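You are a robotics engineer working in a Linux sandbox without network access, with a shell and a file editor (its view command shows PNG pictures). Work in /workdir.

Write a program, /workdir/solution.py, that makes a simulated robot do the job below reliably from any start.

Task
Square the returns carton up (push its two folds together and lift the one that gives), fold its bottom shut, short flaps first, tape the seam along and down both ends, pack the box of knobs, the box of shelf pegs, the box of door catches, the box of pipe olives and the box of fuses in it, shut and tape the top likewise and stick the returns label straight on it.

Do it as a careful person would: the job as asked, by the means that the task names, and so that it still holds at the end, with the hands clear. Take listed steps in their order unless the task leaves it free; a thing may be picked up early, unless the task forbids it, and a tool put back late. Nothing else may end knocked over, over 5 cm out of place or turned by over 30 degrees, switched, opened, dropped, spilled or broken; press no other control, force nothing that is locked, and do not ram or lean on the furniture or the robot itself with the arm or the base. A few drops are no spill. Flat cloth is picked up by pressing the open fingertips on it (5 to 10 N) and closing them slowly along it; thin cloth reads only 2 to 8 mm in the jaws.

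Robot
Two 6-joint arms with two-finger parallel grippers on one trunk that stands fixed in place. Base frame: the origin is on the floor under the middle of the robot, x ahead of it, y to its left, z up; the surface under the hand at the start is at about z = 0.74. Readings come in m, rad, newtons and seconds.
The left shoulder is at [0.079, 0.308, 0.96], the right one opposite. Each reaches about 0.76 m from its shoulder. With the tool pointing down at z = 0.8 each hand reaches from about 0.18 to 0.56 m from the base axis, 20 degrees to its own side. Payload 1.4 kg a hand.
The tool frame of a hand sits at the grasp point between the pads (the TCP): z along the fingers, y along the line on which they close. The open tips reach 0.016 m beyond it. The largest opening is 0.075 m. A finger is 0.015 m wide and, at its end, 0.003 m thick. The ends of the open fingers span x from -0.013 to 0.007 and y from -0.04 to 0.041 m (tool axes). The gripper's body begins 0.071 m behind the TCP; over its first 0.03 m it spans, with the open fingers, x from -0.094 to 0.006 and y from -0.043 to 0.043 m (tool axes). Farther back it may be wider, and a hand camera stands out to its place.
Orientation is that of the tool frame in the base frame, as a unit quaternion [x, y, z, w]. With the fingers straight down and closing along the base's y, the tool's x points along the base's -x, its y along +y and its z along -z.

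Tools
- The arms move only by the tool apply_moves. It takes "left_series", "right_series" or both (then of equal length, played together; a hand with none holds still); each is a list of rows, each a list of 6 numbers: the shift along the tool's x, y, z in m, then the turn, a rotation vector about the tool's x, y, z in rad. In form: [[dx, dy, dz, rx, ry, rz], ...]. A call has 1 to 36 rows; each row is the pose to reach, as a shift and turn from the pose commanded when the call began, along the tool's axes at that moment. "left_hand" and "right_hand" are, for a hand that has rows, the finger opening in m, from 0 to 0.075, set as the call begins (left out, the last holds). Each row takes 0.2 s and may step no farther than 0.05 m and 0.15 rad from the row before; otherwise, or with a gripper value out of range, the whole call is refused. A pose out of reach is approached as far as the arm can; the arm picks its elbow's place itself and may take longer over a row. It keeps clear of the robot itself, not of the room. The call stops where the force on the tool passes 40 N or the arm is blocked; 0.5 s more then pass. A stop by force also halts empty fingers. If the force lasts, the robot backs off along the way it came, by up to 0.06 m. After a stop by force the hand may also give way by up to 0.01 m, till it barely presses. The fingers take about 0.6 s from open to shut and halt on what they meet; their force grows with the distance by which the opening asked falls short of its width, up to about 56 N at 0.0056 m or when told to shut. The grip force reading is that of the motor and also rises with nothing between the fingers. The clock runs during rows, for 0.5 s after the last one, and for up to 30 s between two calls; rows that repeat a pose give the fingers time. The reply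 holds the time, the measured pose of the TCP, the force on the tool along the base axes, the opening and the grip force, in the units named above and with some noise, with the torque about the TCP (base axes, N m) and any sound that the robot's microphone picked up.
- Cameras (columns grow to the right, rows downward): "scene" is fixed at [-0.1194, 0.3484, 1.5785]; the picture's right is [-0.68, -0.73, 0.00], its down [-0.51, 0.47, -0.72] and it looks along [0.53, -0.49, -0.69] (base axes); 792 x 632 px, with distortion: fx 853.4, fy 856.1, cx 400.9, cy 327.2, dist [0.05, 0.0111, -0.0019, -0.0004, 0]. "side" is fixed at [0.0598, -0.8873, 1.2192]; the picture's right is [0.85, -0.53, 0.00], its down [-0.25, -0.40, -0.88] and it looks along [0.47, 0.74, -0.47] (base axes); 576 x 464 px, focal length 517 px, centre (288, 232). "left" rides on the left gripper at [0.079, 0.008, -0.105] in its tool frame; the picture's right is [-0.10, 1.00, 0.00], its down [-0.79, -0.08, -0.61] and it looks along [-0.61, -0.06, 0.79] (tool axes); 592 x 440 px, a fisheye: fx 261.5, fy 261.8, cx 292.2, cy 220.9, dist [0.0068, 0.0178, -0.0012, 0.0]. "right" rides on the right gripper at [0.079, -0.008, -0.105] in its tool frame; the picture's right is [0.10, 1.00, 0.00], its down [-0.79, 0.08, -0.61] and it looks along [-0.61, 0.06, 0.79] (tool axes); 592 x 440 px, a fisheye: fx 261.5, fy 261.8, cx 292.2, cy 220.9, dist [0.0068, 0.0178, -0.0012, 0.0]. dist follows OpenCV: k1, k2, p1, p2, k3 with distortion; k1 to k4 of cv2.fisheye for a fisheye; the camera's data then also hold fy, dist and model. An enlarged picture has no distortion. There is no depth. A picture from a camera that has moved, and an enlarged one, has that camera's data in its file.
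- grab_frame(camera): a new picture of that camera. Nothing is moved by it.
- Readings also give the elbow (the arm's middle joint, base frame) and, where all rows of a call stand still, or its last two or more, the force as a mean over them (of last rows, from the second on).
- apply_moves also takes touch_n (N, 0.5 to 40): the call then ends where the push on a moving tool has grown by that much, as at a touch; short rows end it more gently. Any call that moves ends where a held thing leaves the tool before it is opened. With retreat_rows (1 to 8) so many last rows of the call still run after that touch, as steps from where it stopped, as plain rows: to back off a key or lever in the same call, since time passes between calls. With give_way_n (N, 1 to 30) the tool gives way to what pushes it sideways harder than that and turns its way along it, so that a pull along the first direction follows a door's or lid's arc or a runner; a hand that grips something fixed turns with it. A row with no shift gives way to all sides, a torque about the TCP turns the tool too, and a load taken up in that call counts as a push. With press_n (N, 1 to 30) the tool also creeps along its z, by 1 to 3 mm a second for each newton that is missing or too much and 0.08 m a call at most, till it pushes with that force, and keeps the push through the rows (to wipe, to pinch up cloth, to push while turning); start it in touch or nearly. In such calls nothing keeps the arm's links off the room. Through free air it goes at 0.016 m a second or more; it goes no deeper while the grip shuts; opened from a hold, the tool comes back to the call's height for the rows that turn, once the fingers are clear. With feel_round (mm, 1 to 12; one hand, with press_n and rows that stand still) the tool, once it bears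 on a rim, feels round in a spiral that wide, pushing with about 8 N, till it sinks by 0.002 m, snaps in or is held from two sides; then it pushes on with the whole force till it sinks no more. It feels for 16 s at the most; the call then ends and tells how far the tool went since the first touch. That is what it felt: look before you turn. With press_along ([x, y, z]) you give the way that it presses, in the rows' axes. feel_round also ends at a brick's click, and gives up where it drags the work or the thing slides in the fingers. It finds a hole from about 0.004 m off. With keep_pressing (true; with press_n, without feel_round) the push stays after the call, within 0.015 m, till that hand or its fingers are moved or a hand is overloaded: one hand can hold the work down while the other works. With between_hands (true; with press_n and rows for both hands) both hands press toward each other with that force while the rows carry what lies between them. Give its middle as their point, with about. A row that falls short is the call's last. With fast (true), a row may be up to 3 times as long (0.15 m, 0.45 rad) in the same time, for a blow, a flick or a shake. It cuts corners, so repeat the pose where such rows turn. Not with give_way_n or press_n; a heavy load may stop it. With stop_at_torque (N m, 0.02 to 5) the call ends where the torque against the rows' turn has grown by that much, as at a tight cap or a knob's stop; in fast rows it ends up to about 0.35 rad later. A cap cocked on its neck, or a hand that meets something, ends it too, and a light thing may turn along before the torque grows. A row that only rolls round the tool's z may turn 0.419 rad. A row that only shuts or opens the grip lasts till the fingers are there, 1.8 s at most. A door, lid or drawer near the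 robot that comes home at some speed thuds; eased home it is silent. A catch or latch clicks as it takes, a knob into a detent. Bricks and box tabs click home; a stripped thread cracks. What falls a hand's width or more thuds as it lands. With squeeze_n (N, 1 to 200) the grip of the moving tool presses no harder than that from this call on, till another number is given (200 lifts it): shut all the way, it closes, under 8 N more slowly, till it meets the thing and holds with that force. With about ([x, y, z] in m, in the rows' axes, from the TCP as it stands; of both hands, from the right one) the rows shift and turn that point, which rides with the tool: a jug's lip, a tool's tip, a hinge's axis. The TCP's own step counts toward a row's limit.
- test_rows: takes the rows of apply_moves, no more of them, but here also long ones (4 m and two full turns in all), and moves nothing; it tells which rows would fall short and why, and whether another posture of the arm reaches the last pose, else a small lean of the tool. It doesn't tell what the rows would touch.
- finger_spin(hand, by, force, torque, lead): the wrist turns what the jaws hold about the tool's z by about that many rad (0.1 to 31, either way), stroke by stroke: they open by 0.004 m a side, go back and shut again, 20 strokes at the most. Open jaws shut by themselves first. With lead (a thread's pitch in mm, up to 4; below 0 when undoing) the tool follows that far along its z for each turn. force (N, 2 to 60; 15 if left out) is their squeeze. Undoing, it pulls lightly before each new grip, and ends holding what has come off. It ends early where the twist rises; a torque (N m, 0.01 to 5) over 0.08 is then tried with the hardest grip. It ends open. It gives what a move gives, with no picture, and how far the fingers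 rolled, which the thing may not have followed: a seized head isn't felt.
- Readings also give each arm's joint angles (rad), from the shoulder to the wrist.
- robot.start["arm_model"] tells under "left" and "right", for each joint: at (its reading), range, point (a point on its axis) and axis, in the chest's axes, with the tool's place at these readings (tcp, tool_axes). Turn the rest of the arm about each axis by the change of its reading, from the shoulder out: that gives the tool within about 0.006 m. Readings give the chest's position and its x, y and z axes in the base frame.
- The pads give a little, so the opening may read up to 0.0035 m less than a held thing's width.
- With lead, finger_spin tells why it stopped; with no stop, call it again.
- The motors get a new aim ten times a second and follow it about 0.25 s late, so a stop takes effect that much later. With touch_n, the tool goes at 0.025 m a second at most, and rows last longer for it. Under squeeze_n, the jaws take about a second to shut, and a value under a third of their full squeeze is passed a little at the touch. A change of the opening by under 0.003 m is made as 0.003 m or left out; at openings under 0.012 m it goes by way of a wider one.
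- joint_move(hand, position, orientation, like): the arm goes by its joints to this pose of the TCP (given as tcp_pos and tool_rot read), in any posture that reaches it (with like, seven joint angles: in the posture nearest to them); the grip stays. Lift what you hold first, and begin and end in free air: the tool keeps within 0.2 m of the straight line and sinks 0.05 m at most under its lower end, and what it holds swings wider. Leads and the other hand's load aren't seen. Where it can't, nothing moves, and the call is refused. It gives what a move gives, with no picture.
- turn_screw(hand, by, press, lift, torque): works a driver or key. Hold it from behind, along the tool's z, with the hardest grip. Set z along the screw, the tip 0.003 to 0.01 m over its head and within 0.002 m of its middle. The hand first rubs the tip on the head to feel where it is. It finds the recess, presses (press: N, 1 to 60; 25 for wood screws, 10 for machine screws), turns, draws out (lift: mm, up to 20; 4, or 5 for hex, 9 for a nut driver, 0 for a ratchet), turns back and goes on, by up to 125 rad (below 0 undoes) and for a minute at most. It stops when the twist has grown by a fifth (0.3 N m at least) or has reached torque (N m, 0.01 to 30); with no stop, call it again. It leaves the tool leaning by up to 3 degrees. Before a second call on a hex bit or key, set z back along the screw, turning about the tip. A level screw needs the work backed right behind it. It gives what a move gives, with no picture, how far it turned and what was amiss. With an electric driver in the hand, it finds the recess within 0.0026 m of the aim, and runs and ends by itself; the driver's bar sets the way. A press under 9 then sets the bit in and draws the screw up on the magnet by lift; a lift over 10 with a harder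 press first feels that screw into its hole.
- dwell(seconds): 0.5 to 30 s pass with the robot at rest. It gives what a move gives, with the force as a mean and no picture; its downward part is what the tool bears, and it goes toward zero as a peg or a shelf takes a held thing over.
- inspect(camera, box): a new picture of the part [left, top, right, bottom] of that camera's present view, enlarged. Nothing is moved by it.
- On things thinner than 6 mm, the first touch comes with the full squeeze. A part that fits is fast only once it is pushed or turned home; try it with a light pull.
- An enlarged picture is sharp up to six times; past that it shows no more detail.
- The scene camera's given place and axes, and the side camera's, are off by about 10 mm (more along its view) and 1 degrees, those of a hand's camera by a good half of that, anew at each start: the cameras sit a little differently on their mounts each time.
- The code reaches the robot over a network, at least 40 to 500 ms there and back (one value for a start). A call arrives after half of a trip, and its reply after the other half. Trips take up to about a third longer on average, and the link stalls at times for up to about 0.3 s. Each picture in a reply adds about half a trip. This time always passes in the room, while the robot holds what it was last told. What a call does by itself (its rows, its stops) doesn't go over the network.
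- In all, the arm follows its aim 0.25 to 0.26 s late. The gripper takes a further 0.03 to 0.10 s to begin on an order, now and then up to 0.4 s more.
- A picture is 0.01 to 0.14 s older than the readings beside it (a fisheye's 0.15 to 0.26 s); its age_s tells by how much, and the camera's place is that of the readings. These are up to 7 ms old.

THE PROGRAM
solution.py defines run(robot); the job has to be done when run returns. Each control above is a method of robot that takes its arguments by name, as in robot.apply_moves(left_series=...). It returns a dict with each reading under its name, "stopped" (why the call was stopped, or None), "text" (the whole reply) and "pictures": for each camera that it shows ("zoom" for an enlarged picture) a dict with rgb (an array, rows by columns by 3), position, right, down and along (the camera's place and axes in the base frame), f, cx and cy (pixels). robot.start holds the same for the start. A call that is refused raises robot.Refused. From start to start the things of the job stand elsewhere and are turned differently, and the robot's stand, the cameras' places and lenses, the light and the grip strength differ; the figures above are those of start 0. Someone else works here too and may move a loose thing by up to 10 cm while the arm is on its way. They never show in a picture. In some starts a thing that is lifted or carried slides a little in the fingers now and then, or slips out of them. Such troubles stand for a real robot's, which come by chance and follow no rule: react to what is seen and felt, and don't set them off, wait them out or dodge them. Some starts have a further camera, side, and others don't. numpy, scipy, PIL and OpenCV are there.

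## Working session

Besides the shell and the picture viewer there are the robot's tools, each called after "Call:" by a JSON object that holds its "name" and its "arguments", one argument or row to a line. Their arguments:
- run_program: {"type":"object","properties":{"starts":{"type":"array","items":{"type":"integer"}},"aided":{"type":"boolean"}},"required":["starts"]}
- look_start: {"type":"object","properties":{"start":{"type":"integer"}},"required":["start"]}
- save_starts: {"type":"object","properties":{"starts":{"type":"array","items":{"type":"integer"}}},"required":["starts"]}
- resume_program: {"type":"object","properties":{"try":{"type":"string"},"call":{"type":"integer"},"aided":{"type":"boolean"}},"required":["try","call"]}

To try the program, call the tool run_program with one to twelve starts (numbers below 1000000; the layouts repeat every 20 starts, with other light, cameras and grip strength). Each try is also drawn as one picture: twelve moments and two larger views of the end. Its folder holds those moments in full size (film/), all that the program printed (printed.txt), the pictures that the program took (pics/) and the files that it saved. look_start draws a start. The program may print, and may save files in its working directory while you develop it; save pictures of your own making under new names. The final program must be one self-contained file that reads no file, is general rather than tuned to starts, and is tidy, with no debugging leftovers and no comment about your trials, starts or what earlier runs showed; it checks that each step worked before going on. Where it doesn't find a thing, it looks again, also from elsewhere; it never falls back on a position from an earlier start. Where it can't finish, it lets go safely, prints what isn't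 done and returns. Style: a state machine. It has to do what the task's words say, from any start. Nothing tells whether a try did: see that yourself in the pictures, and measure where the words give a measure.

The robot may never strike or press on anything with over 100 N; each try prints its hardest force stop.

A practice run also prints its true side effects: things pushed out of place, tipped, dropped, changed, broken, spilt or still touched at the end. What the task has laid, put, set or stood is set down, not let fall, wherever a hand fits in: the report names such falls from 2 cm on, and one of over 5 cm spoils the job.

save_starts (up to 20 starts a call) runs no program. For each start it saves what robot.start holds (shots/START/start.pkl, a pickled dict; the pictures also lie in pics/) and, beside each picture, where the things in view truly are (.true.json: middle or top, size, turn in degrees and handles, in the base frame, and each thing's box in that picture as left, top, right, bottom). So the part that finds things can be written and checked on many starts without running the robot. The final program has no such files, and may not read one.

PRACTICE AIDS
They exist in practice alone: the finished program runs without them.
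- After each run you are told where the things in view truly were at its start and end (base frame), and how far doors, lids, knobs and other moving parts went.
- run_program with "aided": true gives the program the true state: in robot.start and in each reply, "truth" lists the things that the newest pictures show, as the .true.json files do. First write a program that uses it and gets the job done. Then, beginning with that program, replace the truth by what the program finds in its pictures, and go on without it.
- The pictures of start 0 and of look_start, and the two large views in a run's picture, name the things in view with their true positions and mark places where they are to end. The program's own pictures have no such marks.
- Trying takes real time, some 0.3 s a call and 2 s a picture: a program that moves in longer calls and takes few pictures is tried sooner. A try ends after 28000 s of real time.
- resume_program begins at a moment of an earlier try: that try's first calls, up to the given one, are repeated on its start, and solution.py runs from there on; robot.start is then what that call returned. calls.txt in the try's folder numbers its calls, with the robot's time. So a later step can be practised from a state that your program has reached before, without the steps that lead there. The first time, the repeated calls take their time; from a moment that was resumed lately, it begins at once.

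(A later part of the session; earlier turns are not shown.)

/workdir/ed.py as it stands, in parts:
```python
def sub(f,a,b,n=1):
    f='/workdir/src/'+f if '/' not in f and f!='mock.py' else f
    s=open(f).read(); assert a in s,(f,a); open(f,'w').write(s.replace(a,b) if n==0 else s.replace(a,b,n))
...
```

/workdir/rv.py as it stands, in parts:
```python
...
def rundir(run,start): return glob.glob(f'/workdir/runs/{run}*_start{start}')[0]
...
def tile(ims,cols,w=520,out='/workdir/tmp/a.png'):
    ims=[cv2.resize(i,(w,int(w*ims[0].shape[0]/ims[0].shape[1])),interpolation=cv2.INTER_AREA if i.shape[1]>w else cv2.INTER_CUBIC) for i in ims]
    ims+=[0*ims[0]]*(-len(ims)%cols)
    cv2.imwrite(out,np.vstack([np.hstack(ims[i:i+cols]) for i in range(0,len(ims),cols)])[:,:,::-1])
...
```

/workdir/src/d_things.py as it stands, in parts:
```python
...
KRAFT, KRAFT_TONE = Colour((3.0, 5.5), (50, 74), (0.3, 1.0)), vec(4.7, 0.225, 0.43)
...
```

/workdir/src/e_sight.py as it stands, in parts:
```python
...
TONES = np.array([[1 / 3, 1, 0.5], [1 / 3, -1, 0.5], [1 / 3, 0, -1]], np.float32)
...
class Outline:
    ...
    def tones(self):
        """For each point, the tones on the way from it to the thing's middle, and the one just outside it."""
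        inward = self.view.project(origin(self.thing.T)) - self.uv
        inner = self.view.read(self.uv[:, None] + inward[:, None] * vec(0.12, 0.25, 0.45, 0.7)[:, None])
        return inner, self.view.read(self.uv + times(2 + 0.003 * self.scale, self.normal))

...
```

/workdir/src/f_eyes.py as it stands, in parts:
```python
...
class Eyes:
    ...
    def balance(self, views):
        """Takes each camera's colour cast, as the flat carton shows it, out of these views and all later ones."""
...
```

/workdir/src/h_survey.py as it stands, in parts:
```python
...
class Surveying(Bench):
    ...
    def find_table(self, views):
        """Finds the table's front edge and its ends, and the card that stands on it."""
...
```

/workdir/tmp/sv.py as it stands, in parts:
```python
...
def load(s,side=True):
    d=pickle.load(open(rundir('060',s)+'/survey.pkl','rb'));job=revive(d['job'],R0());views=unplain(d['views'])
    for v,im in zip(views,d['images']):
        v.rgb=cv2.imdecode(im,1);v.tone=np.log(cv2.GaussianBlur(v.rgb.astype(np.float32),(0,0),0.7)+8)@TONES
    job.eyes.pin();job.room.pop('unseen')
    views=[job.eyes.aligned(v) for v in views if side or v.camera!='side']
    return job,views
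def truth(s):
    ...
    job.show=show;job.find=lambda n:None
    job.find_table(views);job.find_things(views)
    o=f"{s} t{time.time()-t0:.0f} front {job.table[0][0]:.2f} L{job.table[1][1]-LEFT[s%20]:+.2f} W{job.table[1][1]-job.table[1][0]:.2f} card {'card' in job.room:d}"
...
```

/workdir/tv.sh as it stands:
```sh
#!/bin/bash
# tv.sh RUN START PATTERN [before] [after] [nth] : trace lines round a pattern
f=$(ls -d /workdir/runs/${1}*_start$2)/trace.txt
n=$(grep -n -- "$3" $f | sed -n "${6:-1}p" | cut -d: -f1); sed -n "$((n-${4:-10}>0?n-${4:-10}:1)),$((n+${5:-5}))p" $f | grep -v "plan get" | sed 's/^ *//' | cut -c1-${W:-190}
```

View /workdir/tmp/a.png

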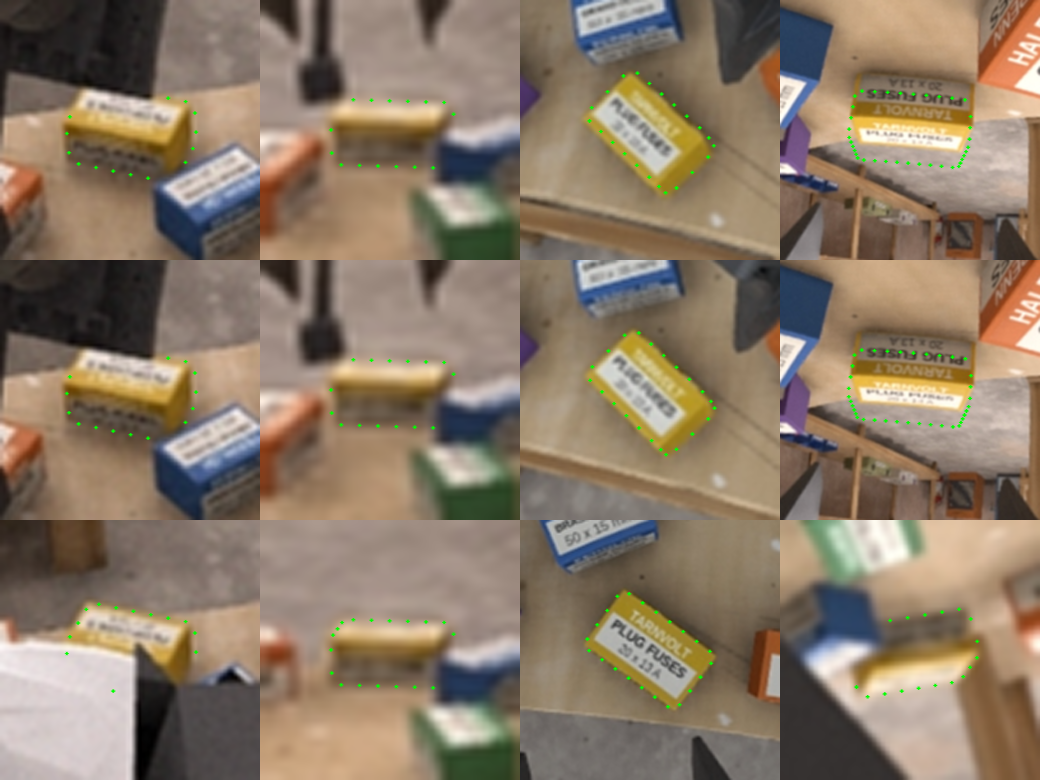

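```bash
cd /workdir && cat > tmp/e2.py <<'EOF'
from ed import *
sub("../rv.py","""        v.rgb=cv2.imdecode(im,1);v.tone=np.log(cv2.GaussianBlur(v.rgb.astype(np.float32),(0,0),0.7)+8)@TONES
""","""        v.rgb=cv2.imdecode(im,1);v.tone=np.log(cv2.GaussianBlur(v.rgb.astype(np.float32),(0,0),0.7)+8)@TONES
        R=pickle.load(open('/workdir/tmp/tones.pkl','rb'))
        v.tone-=v.cast if hasattr(v,'cast') else (R[start,v.camera]['kraft']-KRAFT_TONE)*(0,1,1) if (start,v.camera) in R else 0
""")
sub("../tmp/sv.py","    job.find_table(views)","    job.eyes.casts={};job.eyes.balance(views);job.find_table(views)")
EOF
./py tmp/e2.py; cat ed.py; S='s/share \([0-9.]*\).* p \[\(.*\)\] wall.*yaw \(.*\) up/\1 [\2] yaw \3/'; W=230 ./tv.sh 062 113 "=== TURN" 0 40 | sed "$S" | grep -v "^\[.*\] t=[0-9.]* [lr] p=[^p]*$" | head -30; cat > tmp/v4.py <<'EOF'
from rv import *
ims=[]
for s in (113,100,128,131,112,134,103,124):
    for f in sorted(glob.glob(rundir('062',s)+'/see/*_hang.jpg'))[:2]:
        im=cv2.imread(f)[:,:,::-1][100:480,150:650].copy();cv2.putText(im,str(s),(5,30),0,1,(255,0,0),2);ims.append(im)
tile(ims,4,330)
EOF
./py tmp/v4.py
```

```text
def sub(f,a,b,n=1):
    f='/workdir/src/'+f if '/' not in f and f!='mock.py' else f
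    s=open(f).read(); assert a in s,(f,a); open(f,'w').write(s.replace(a,b) if n==0 else s.replace(a,b,n))
def cut(f,a,b,new):
    f='/workdir/src/'+f if '/' not in f and f!='mock.py' else f
    s=open(f).read(); i=s.index(a); k=s.index(b,i) if b else len(s); open(f,'w').write(s[:i]+new+s[k:])
=== TURN call 293 t=413.3 real 1077
clasp left 0.013 0.7 [ 0.47 -0.81 -0.34]
clasp right 0.013 0.7 [ 0.    0.77 -0.64]
plan turn the carton over: 0.0129 (1 of 1)
[294] t=418.3 l p=[301,-27,841] e=[-1,2,-2] a=0 F=[0,-1,1] w=0 r p=[494,-301,847] e=[3,-1,0] a=0 F=[-2,1,0] w=0
see watch [297] sc+le+ri 0.90 [ 0.42  -0.151  0.878] yaw -53.3 -1.00 corner 90 flaps [0, 2, 0, 0] TRUE [0.351, -0.202, 0.876] yaw -53.0 tilt 90 rw=90 lw=90 rbf=90 
[298] t=420.0 l p=[312,-45,841] e=[-2,1,-1] a=0 F=[1,1,2] w=0 r p=[479,-283,843] e=[-1,1,-3] a=1 F=[2,-2,0] w=0
[299] t=421.0 l p=[314,-47,842] e=[0,-1,-1] a=0 F=[-1,1,0] w=0 r p=[479,-283,847] e=[-1,1,0] a=0 F=[2,0,-1] w=0
[300] t=422.0 l p=[320,-54,842] e=[0,0,0] a=0 F=[-1,2,2] w=0 r p=[474,-277,846] e=[0,-2,0] a=0 F=[1,-1,-1] w=0
[301] t=423.8 l p=[318,-54,840] e=[-2,-1,-3] a=1 F=[-6,9,2] w=0 r p=[475,-276,847] e=[1,-1,0] a=1 F=[8,-9,-1] w=0
[302] t=427.8 l p=[358,-26,918] e=[-2,-2,1] a=1 F=[-5,6,-2] w=0 r p=[514,-248,922] e=[0,-3,1] a=1 F=[5,-7,-2] w=0
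[304] t=430.5 l p=[284,-103,912] e=[-3,-1,1] a=1 F=[-5,8,-1] w=0 r p=[439,-328,915] e=[1,-2,-1] a=1 F=[6,-7,-1] w=0
[306] t=435.7 l p=[391,-28,836] e=[3,1,1] a=1 F=[-5,8,2] w=0 r p=[539,-255,838] e=[0,-3,-1] a=1 F=[7,-8,-1] w=0
[307] t=437.7 l p=[370,-4,836] e=[0,0,1] a=0 F=[1,-1,-1] w=0 r p=[560,-279,845] e=[3,-3,5] a=1 F=[-4,2,0] w=0
[308] t=442.7 l p=[390,41,935] e=[0,0,0] a=0 F=[-1,0,-2] w=0 r p=[442,-224,968] e=[0,0,0] a=0 F=[2,-1,0] w=0
[309] t=443.7 l p=[388,46,949] e=[-1,1,-2] a=0 F=[0,-1,-2] w=0 r p=[438,-223,961] e=[2,1,-3] a=0 F=[3,0,0] w=0
see watch [312] sc+le+ri 0.90 [ 0.451 -0.152  0.792] yaw -52.2 1.00 corner 90 flaps [-1, 1, 0, -1] TRUE [0.52, -0.099, 0.792] yaw -52.0 tilt 90 bw=90 lw=90 rw=90 r
=== PACK call 312 t=443.7 real 1166
packing knobs -1 ()
shuttle knobs by right lean 37 skew 12 to [ 0.46  -0.38   0.758] 0.0
see confirm knobs [315] sc+ri share 0.00 m 0.20 n 50 0.00 p [0.516 0.057 0.758] yaw 94.7 TRUE [0.525, 0.057, 0.758] -89.0 0
see find knobs: nothing
see find knobs: nothing
see find knobs [327] sc+le+ri share 0.33 m 0.58 n 46 0.33 p [0.541 0.072 0.759] yaw 91.1 TRUE [0.525, 0.057, 0.758] -89.0 0
see find knobs: nothing
see find knobs [335] sc+le+ri share 0.35 m 0.51 n 80 0.00/0.93 p [0.524 0.055 0.758] yaw 91.1 TRUE [0.525, 0.057, 0.758] -89.0 0
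!!! TROUBLE PACK the knobs can't be found
[336] t=475.5 l p=[586,138,920] e=[-1,-1,0] a=0 F=[3,-1,1] w=0 r p=[523,36,835] e=[-8,-3,-7] a=2 F=[-12,-6,-3] w=71
[338] t=478.1 r p=[526,9,831] e=[-4,2,-42] a=1 F=[5,2,0] w=71 | stopped: stopped in row 3 (right hand): the force on the tool passed its limit at 40 N (the readings are from after the stop); the commanded pose is now the measured 
!!! in recovery ease_off stopped in row 3 (right hand): the force on the tool passed its limit at 40 N (the readings are from after the stop)Traceback (most recent call last):
  File "/workdir/tmp/e2.py", line 2, in <module>
    sub("../rv.py","""        v.rgb=cv2.imdecode(im,1);v.tone=np.log(cv2.GaussianBlur(v.rgb.astype(np.float32),(0,0),0.7)+8)@TONES
    ~~~^^^^^^^^^^^^^^^^^^^^^^^^^^^^^^^^^^^^^^^^^^^^^^^^^^^^^^^^^^^^^^^^^^^^^^^^^^^^^^^^^^^^^^^^^^^^^^^^^^^^^^^^^^^^^^^^^^^^^^^^^^^
    ""","""        v.rgb=cv2.imdecode(im,1);v.tone=np.log(cv2.GaussianBlur(v.rgb.astype(np.float32),(0,0),0.7)+8)@TONES
    ^^^^^^^^^^^^^^^^^^^^^^^^^^^^^^^^^^^^^^^^^^^^^^^^^^^^^^^^^^^^^^^^^^^^^^^^^^^^^^^^^^^^^^^^^^^^^^^^^^^^^^^^^^^^^^^^^^^
            R=pickle.load(open('/workdir/tmp/tones.pkl','rb'))
            ^^^^^^^^^^^^^^^^^^^^^^^^^^^^^^^^^^^^^^^^^^^^^^^^^^
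            v.tone-=v.cast if hasattr(v,'cast') else (R[start,v.camera]['kraft']-KRAFT_TONE)*(0,1,1) if (start,v.camera) in R else 0
            ^^^^^^^^^^^^^^^^^^^^^^^^^^^^^^^^^^^^^^^^^^^^^^^^^^^^^^^^^^^^^^^^^^^^^^^^^^^^^^^^^^^^^^^^^^^^^^^^^^^^^^^^^^^^^^^^^^^^^^^^
    """)
    ^^^^
  File "/workdir/ed.py", line 3, in sub
    s=open(f).read(); assert a in s,(f,a); open(f,'w').write(s.replace(a,b) if n==0 else s.replace(a,b,n))
      ~~~~^^^
FileNotFoundError: [Errno 2] No such file or directory: '../rv.py'
```

View /workdir/tmp/a.png

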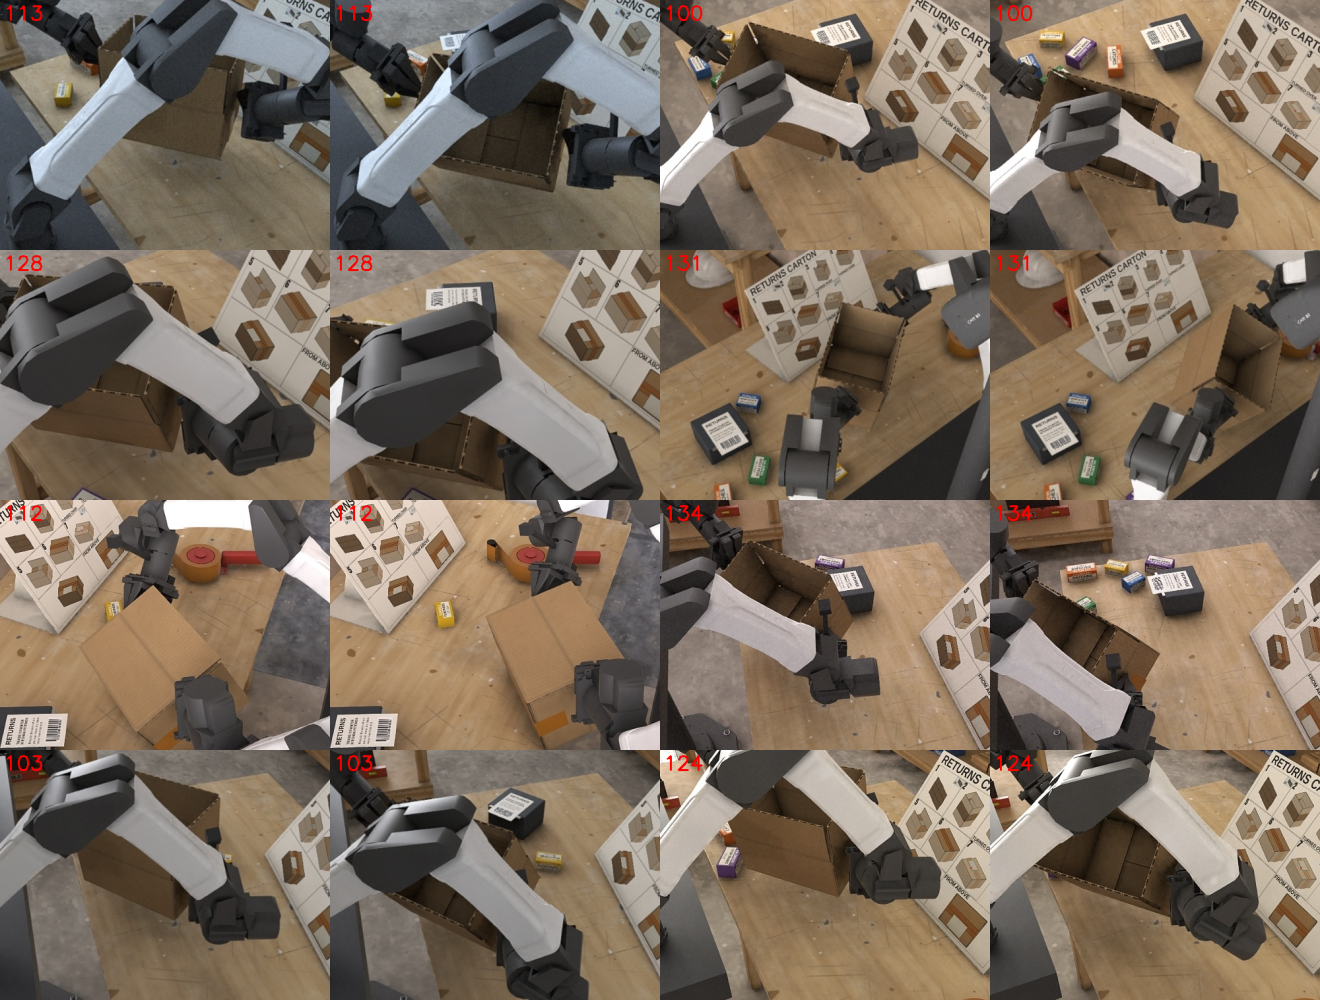

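```bash
cd /workdir && ls && wc -l src/*.py && cat tmp/e2.py
```

```text
__pycache__
allmock.sh
bak
devlib.py
ed.py
exp
go.sh
last.sh
lib.py
m.py
mk.sh
mock.py
old
pics
py
runs
rv.py
see.sh
shots
solution.py
src
st.sh
start0
svall.sh
tmp
tools_montage.py
tr.sh
tv.sh
   304 src/a_geom.py
   114 src/b_room.py
   284 src/c_motion.py
   276 src/d_things.py
   260 src/e_sight.py
   212 src/f_eyes.py
   305 src/g_bench.py
   128 src/h_survey.py
   214 src/i_boxes.py
   514 src/j_carton.py
   330 src/k_tape.py
   121 src/l_label.py
   128 src/m_job.py
    84 src/z_dev.py
  3274 total
from ed import *
sub("../rv.py","""        v.rgb=cv2.imdecode(im,1);v.tone=np.log(cv2.GaussianBlur(v.rgb.astype(np.float32),(0,0),0.7)+8)@TONES
""","""        v.rgb=cv2.imdecode(im,1);v.tone=np.log(cv2.GaussianBlur(v.rgb.astype(np.float32),(0,0),0.7)+8)@TONES
        R=pickle.load(open('/workdir/tmp/tones.pkl','rb'))
        v.tone-=v.cast if hasattr(v,'cast') else (R[start,v.camera]['kraft']-KRAFT_TONE)*(0,1,1) if (start,v.camera) in R else 0
""")
sub("../tmp/sv.py","    job.find_table(views)","    job.eyes.casts={};job.eyes.balance(views);job.find_table(views)")
```

```bash
cd /workdir && cat src/c_motion.py
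```

```text
# ----------------------------------------------------------------------------
# Moving the arms.
# ----------------------------------------------------------------------------
ROW_TIME, ROW_SHIFT, ROW_TURN, ROWS = 0.2, 0.049, 0.148, 36
SIDE = {"left": 1, "right": -1}
PARKED = {hand: pose((0.27, 0.5 * side, 1.0), aimed(0.75 * side, 0.35)) for hand, side in SIDE.items()}


class Slipped(Trouble):
    """A held thing has left the fingers."""


class Path:
    """Poses for a tool, and how it is to push in each: with a force at a point of the tool, and a twist."""

    def __init__(self, poses, force=NOWHERE, point=TIP, twist=NOWHERE):
        self.poses = np.reshape(poses, (-1, 4, 4))
        force = np.broadcast_to(force, (len(self.poses), 3))
        self.wrench = np.hstack([force, twist + np.cross(along(self.poses, point), force)])


class Arm:
    """One arm: where it is, where it is meant to be, and what it holds."""

    def __init__(self, hand, reply):
        self.hand = hand
        self.linkage = AS_READ[hand]
        self.read(reply)
        self.rest()
        self.let_go()

    def read(self, reply):
        R = Rotation.from_quat(reply[self.hand + "_tool_rot"]).as_matrix()
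        self.reported = pose(reply[self.hand + "_tcp_pos"], R)
        self.readings = AS_READ[self.hand].inverse(self.reported)[0]
        self.angles = reply[self.hand + "_joint angles"]
        self.width = reply[self.hand + "_gripper_width"]

    def rest(self):
        """Takes the present posture for the one that is commanded."""
        self.meant = self.sent = self.readings
        self.wrench, self.trend, self.trim = np.zeros((3, 6))

    def take(self, weight, middle, balls=NO_BALLS):
        self.weight, self.middle, self.held = weight, middle, balls

    def let_go(self):
        self.take(0.0, NOWHERE)

    @property
    def joints(self):
        """The readings, less what the joints give under the present load."""
        return self.readings - self.linkage.give * (self.sent - self.readings)

    @property
    def now(self):
        return self.linkage.forward(self.joints)

    @property
    def goal(self):
        return self.linkage.forward(self.meant)

    def balls(self, Q=None, width=None):
        return self.linkage.balls(self.joints if Q is None else Q, self.width if width is None else width, self.held)

    def bearing(self, poses, wrench):
        """The postures for some poses, and those to command so that the soft joints hold them under load."""
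        Q = self.linkage.inverse(poses)[0]
        load = np.concatenate(np.broadcast_arrays(Z, np.cross(along(poses, self.middle), Z)), -1) * self.weight
        return Q, Q + self.linkage.torques(Q, wrench + load) * (1 + self.linkage.give) / STIFFNESS

    def strain(self, poses, loaded):
        """How far commanded postures lie ahead of their poses, as a share of what an arm bears for long."""
        distance, angle = gap(self.linkage.forward(loaded), poses)
        return np.maximum(distance / 0.12, angle / 0.42)

    def commands(self, poses, wrench, brief=False):
        """The postures to command for a row of poses, each joint led by as much as friction holds it back."""
        (Q, loaded), trends = self.bearing(poses, wrench), []
        if not brief:
            loaded = Q + times(1 / np.maximum(self.strain(poses, loaded), 1), loaded - Q)
        for step in np.diff(np.vstack([self.meant, Q]), axis=0):
            self.trend = np.clip(self.trend + step / 0.006, -1, 1)
            trends.append(self.trend)
        self.meant, self.wrench = Q[-1], wrench[-1]
        return np.clip(loaded + FRICTION_LAG * trends + self.trim, JOINT_LOW, JOINT_HIGH)


class Motion:
    """Plans free ways for the two arms, and turns poses in the base frame into rows."""

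    def __init__(self, robot):
        self.robot = robot
        self.arms = {hand: Arm(hand, robot.start) for hand in HANDS}
        self.room = dict(FIXTURES)
        self.heard = []

    def read(self, reply):
        for arm in self.arms.values():
            arm.read(reply)
        self.heard += [sound.strip() for sound in str(reply.get("heard") or "").split(",") if sound]
        self.reply = reply  # DEV
        return reply

    def blocks(self, but=()):
        return [b for name, blocks in self.room.items() if name not in but for b in blocks]

    def rate(self, hand, poses, width=0.0, but=(), solid=(), held=NO_BALLS, wrench=None, **exempt):
        """How well an arm can take each row of poses: about its least gap, in m, or below zero."""
        arm = self.arms[hand]
        Q, spare = arm.linkage.inverse(poses)
        if wrench is not None:
            loaded = arm.bearing(poses, wrench)[1]
            spare = np.minimum(spare, 0.05 + np.minimum(loaded - JOINT_LOW, JOINT_HIGH - loaded).min(-1))
        spare = np.atleast_1d(spare.min(-1))
        score, reached = spare - 1, spare > 0.04
        if reached.any():
            balls = arm.linkage.balls(Q.reshape(-1, *Q.shape[-2:])[reached], width, held)
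            gaps = gaps_of(balls, [*self.blocks(but), *solid], **exempt)
            score[reached] = np.minimum(gaps.min(-1), 0.08 * spare[reached])
        return score

    def move(self, paths, speed=0.1, turn=0.7, grip=None, hold=0, brief=False, **options):
        """Takes each hand of paths through its poses, all in step, and sets the grips that are named."""
        paths = {hand: path if isinstance(path, Path) else Path(path) for hand, path in paths.items()}
        count = max([len(path.poses) for path in paths.values()] + [1])
        ways, lengths = {}, np.zeros(count)
        for hand in {*paths, *(grip or ())}:
            arm = self.arms[hand]
            poses, wrench = arm.goal[None], arm.wrench[None]
            if hand in paths:
                poses, wrench = np.concatenate([poses, paths[hand].poses]), np.vstack([wrench, paths[hand].wrench])
            index = np.minimum(np.arange(count + 1), len(poses) - 1)
            ways[hand] = poses[index], wrench[index]
            told = arm.linkage.forward(arm.bearing(*ways[hand])[1])
            distance, angle = gap(told[:-1], told[1:])
            lengths = np.max([lengths, distance / (speed * ROW_TIME), angle / (turn * ROW_TIME)], 0)
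        marks = np.concatenate([[0], np.cumsum(lengths + 1e-6)])
        stops = [0] + [marks[i + 1] for i in range(count) if i == count - 1 or lengths[i:i + 2].max() > 1]
        rows = np.concatenate([np.linspace(a, b, math.ceil(b - a) + 1)[1:] for a, b in zip(stops, stops[1:])])
        place = np.interp(np.pad(rows, (0, hold), "edge"), marks, np.arange(count + 1))
        i = np.minimum(place.astype(int), count - 1)
        s = place - i
        self.send({hand: self.arms[hand].commands(between(poses[i], poses[i + 1], s),
                                                  wrench[i] + times(s, wrench[i + 1] - wrench[i]), brief)
                   for hand, (poses, wrench) in ways.items()}, grip, **options)

    def send(self, postures, grip=None, **options):
        """Plays rows of postures, with more of them between those that lie too far apart."""
        postures = {hand: np.vstack([self.arms[hand].sent, Q]) for hand, Q in postures.items()}
        while True:
            poses = {hand: AS_READ[hand].forward(Q) for hand, Q in postures.items()}
            steps = [np.maximum(*np.divide(gap(T[:-1], T[1:]), [[ROW_SHIFT], [ROW_TURN]])) for T in poses.values()]
            long = np.flatnonzero(np.max(steps, 0) > 1)
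            if not len(long):
                break
            postures = {hand: np.insert(Q, long + 1, (Q[long] + Q[long + 1]) / 2, 0) for hand, Q in postures.items()}
        call = {hand + "_hand": float(np.clip(width, 0, OPEN)) for hand, width in (grip or {}).items()}
        first = 0
        while first < len(steps[0]):
            rows = {hand: inv(T[first]) @ T[first + 1:first + 1 + ROWS] for hand, T in poses.items()}
            wide = np.max([gap(S, pose())[1] for S in rows.values()], 0) > 2.6
            n = int(np.argmax(wide)) if wide.any() else len(wide)
            for hand, S in rows.items():
                call[hand + "_series"] = np.hstack([origin(S), rotvec(S[:, :3, :3])])[:n].round(6).tolist()
            reply = self.read(self.robot.apply_moves(**call, **options))
            first, call = first + n, {}
            for hand, Q in postures.items():
                self.arms[hand].sent = Q[first]
            self.trace(postures, first == len(steps[0]))  # DEV
            self.check(reply, postures)

    def check(self, reply, hands):
        """Raises Trouble if a call was cut short, with the commanded poses known again."""
        short = [key for key in reply if key.startswith(("left hand", "right hand"))]
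        if not reply["stopped"] and not short:
            return
        for hand in sorted(HANDS, key=lambda hand: hand in hands):
            self.anchor(self.arms[hand])
        why = reply["stopped"] or short[0]
        raise (Slipped if "left the tool" in why else Trouble)(why.split(";")[0])

    def anchor(self, arm):
        """Commands an arm to stay where it is."""
        arm.rest()
        turn = Rotation.from_matrix(arm.reported[:3, :3]).as_quat()
        try:
            self.read(self.robot.joint_move(hand=arm.hand, position=origin(arm.reported).tolist(),
                                            orientation=turn.tolist(), like=arm.angles))
        except self.robot.Refused:
            arm.rest()

    def grip(self, widths, hold=2, **options):
        self.move({}, grip=widths, hold=hold, **options)

    def off_course(self, hand):
        arm = self.arms[hand]
        return origin(arm.now) - origin(arm.goal)

    def settle(self, *hands, within=0.002):
        """Takes up what the joints' friction has left of the way to the poses that are meant.
        A hand that is farther off has met something, and is left as it is."""
        for most in (0.014, 0.022, 0.022):
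            postures = {}
            for arm in map(self.arms.get, hands):
                distance, angle = gap(arm.now, arm.goal)
                if within < max(distance, 0.1 * angle) < most:
                    left = np.clip(arm.meant - arm.joints, -0.06, 0.06)
                    trend = np.where(np.abs(left) > 0.002, np.sign(left), arm.trend)
                    arm.trim = arm.trim + np.where(trend * arm.trend > 0, left, 0)
                    arm.trend = trend
                    postures[arm.hand] = arm.commands(arm.goal[None], arm.wrench[None]).repeat(2, 0)
            if not postures:
                return
            self.send(postures)
            hands, within = list(postures), 1.4 * within

    def way(self, hand, T, width, other, margin):
        """Postures along a free way to a pose, with the other arm in the posture given, if any; or None."""
        arm, solid = self.arms[hand], self.blocks()
        partner = None if other is None else self.arms[OTHER[hand]].balls(other)
        goal = np.clip(arm.linkage.inverse(T)[0], JOINT_LOW, JOINT_HIGH)
        if gaps_of(arm.balls(goal, width), [], other=partner) < 0.002:
            return None

        def gaps(Q):
            out = dot(arm.linkage.chain(Q)[0][..., 4, :] - SHOULDER[hand], heading(Q[..., 0]))
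            return np.minimum(out - 0.03, gaps_of(arm.balls(Q, width), solid, other=partner))

        return route(arm.meant, goal, gaps, margin)

    def ways(self, goals, widths, margin):
        """A free way for each hand, if they go one after the other; or None."""
        orders = [list(goals), list(goals)[::-1]][:len(goals)]
        for order, margin in [(order, m) for m in (margin, margin / 2, margin / 5) for order in orders]:
            ways, other = {}, self.arms[OTHER[order[0]]].joints
            for hand in order:
                ways[hand] = self.way(hand, goals[hand], widths[hand], other, margin)
                if ways[hand] is None:
                    break
                other = ways[hand][-1]
            else:
                return ways
        for hand in goals: note("  no way", hand, origin(self.arms[hand].now).round(2), origin(goals[hand]).round(2), "other", origin(self.arms[OTHER[hand]].now).round(2), [(n, round(float(gaps_of(self.arms[hand].balls(Q, widths[hand]), b)), 3)) for Q in (self.arms[hand].meant, self.arms[hand].linkage.inverse(goals[hand])[0]) for n, b in self.room.items() if gaps_of(self.arms[hand].balls(Q, widths[hand]), b) < 0.01], [round(float(gaps_of(self.arms[hand].balls(Q, widths[hand]), [], other=self.arms[OTHER[hand]].balls())), 3) for Q in (self.arms[hand].meant, self.arms[hand].linkage.inverse(goals[hand])[0])])  # DEV
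        return None

    def travel(self, goals, grip=None, margin=0.025, speed=0.23):
        """Goes to poses through free air, round whatever is in the way: both arms at once where they can."""
        grip = grip or {}
        widths = {hand: max(self.arms[hand].width, grip.get(hand, 0)) for hand in goals}
        ways = self.ways(goals, widths, margin)
        if ways is None and len(goals) == 2 and goals is not PARKED:
            self.travel(PARKED)
            ways = self.ways(goals, widths, margin)
        if ways is None:
            raise Trouble("an arm finds no free way")
        turns = [{hand: Q} for hand, Q in ways.items()]
        if len(ways) == 2:
            count = max(map(len, ways.values()))
            both = {hand: ndimage.zoom(Q, (count / len(Q), 1), order=1, mode="nearest") for hand, Q in ways.items()}
            left, right = (self.arms[hand].balls(both[hand], widths[hand]) for hand in HANDS)
            if off_balls(*left, *right).min() > margin:
                turns = [both]
        for postures in turns:
            for hand in postures:
                self.arms[hand].trim = np.zeros(6)
            self.move({hand: self.arms[hand].linkage.forward(Q) for hand, Q in postures.items()}, speed, 0.68,
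                      {hand: grip[hand] for hand in postures if hand in grip}, hold=1)

    def calls(self):  # DEV
        return getattr(self.robot, "_n", 1) - 1 + getattr(self, "base", 0)  # DEV

    def trace(self, hands, last):  # DEV
        reply = self.reply  # DEV
        s = f"[{self.calls()}] t={reply['time_s']:.1f}"  # DEV
        for h in sorted(hands):  # DEV
            arm = self.arms[h]  # DEV
            e = (origin(arm.now) - origin(arm.goal)) * 1000 * last  # DEV
            a = deg(gap(arm.now, arm.goal)[1]) * last  # DEV
            s += f" {h[0]} p={(origin(arm.now) * 1000).round().astype(int).tolist()} e={e.round().astype(int).tolist()} a={a:.0f} F={np.round(reply[h + '_force']).astype(int).tolist()} w={arm.width * 1000:.0f}{'/%.0f' % reply[h + '_gripper_force'] if reply[h + '_gripper_force'] > 3 and arm.width > 0.0009 else ''}".replace(", ", ",")  # DEV
        s += "".join(f" | {k}: {v}" for k, v in reply.items() if v and not k.startswith(("left_", "right_", "chest", "text", "time_s", "pictures", "truth", "arm_model", "stops so", "stopped in")) and "joints allow" not in k)  # DEV
        note("   ", s[:300])  # DEV
```

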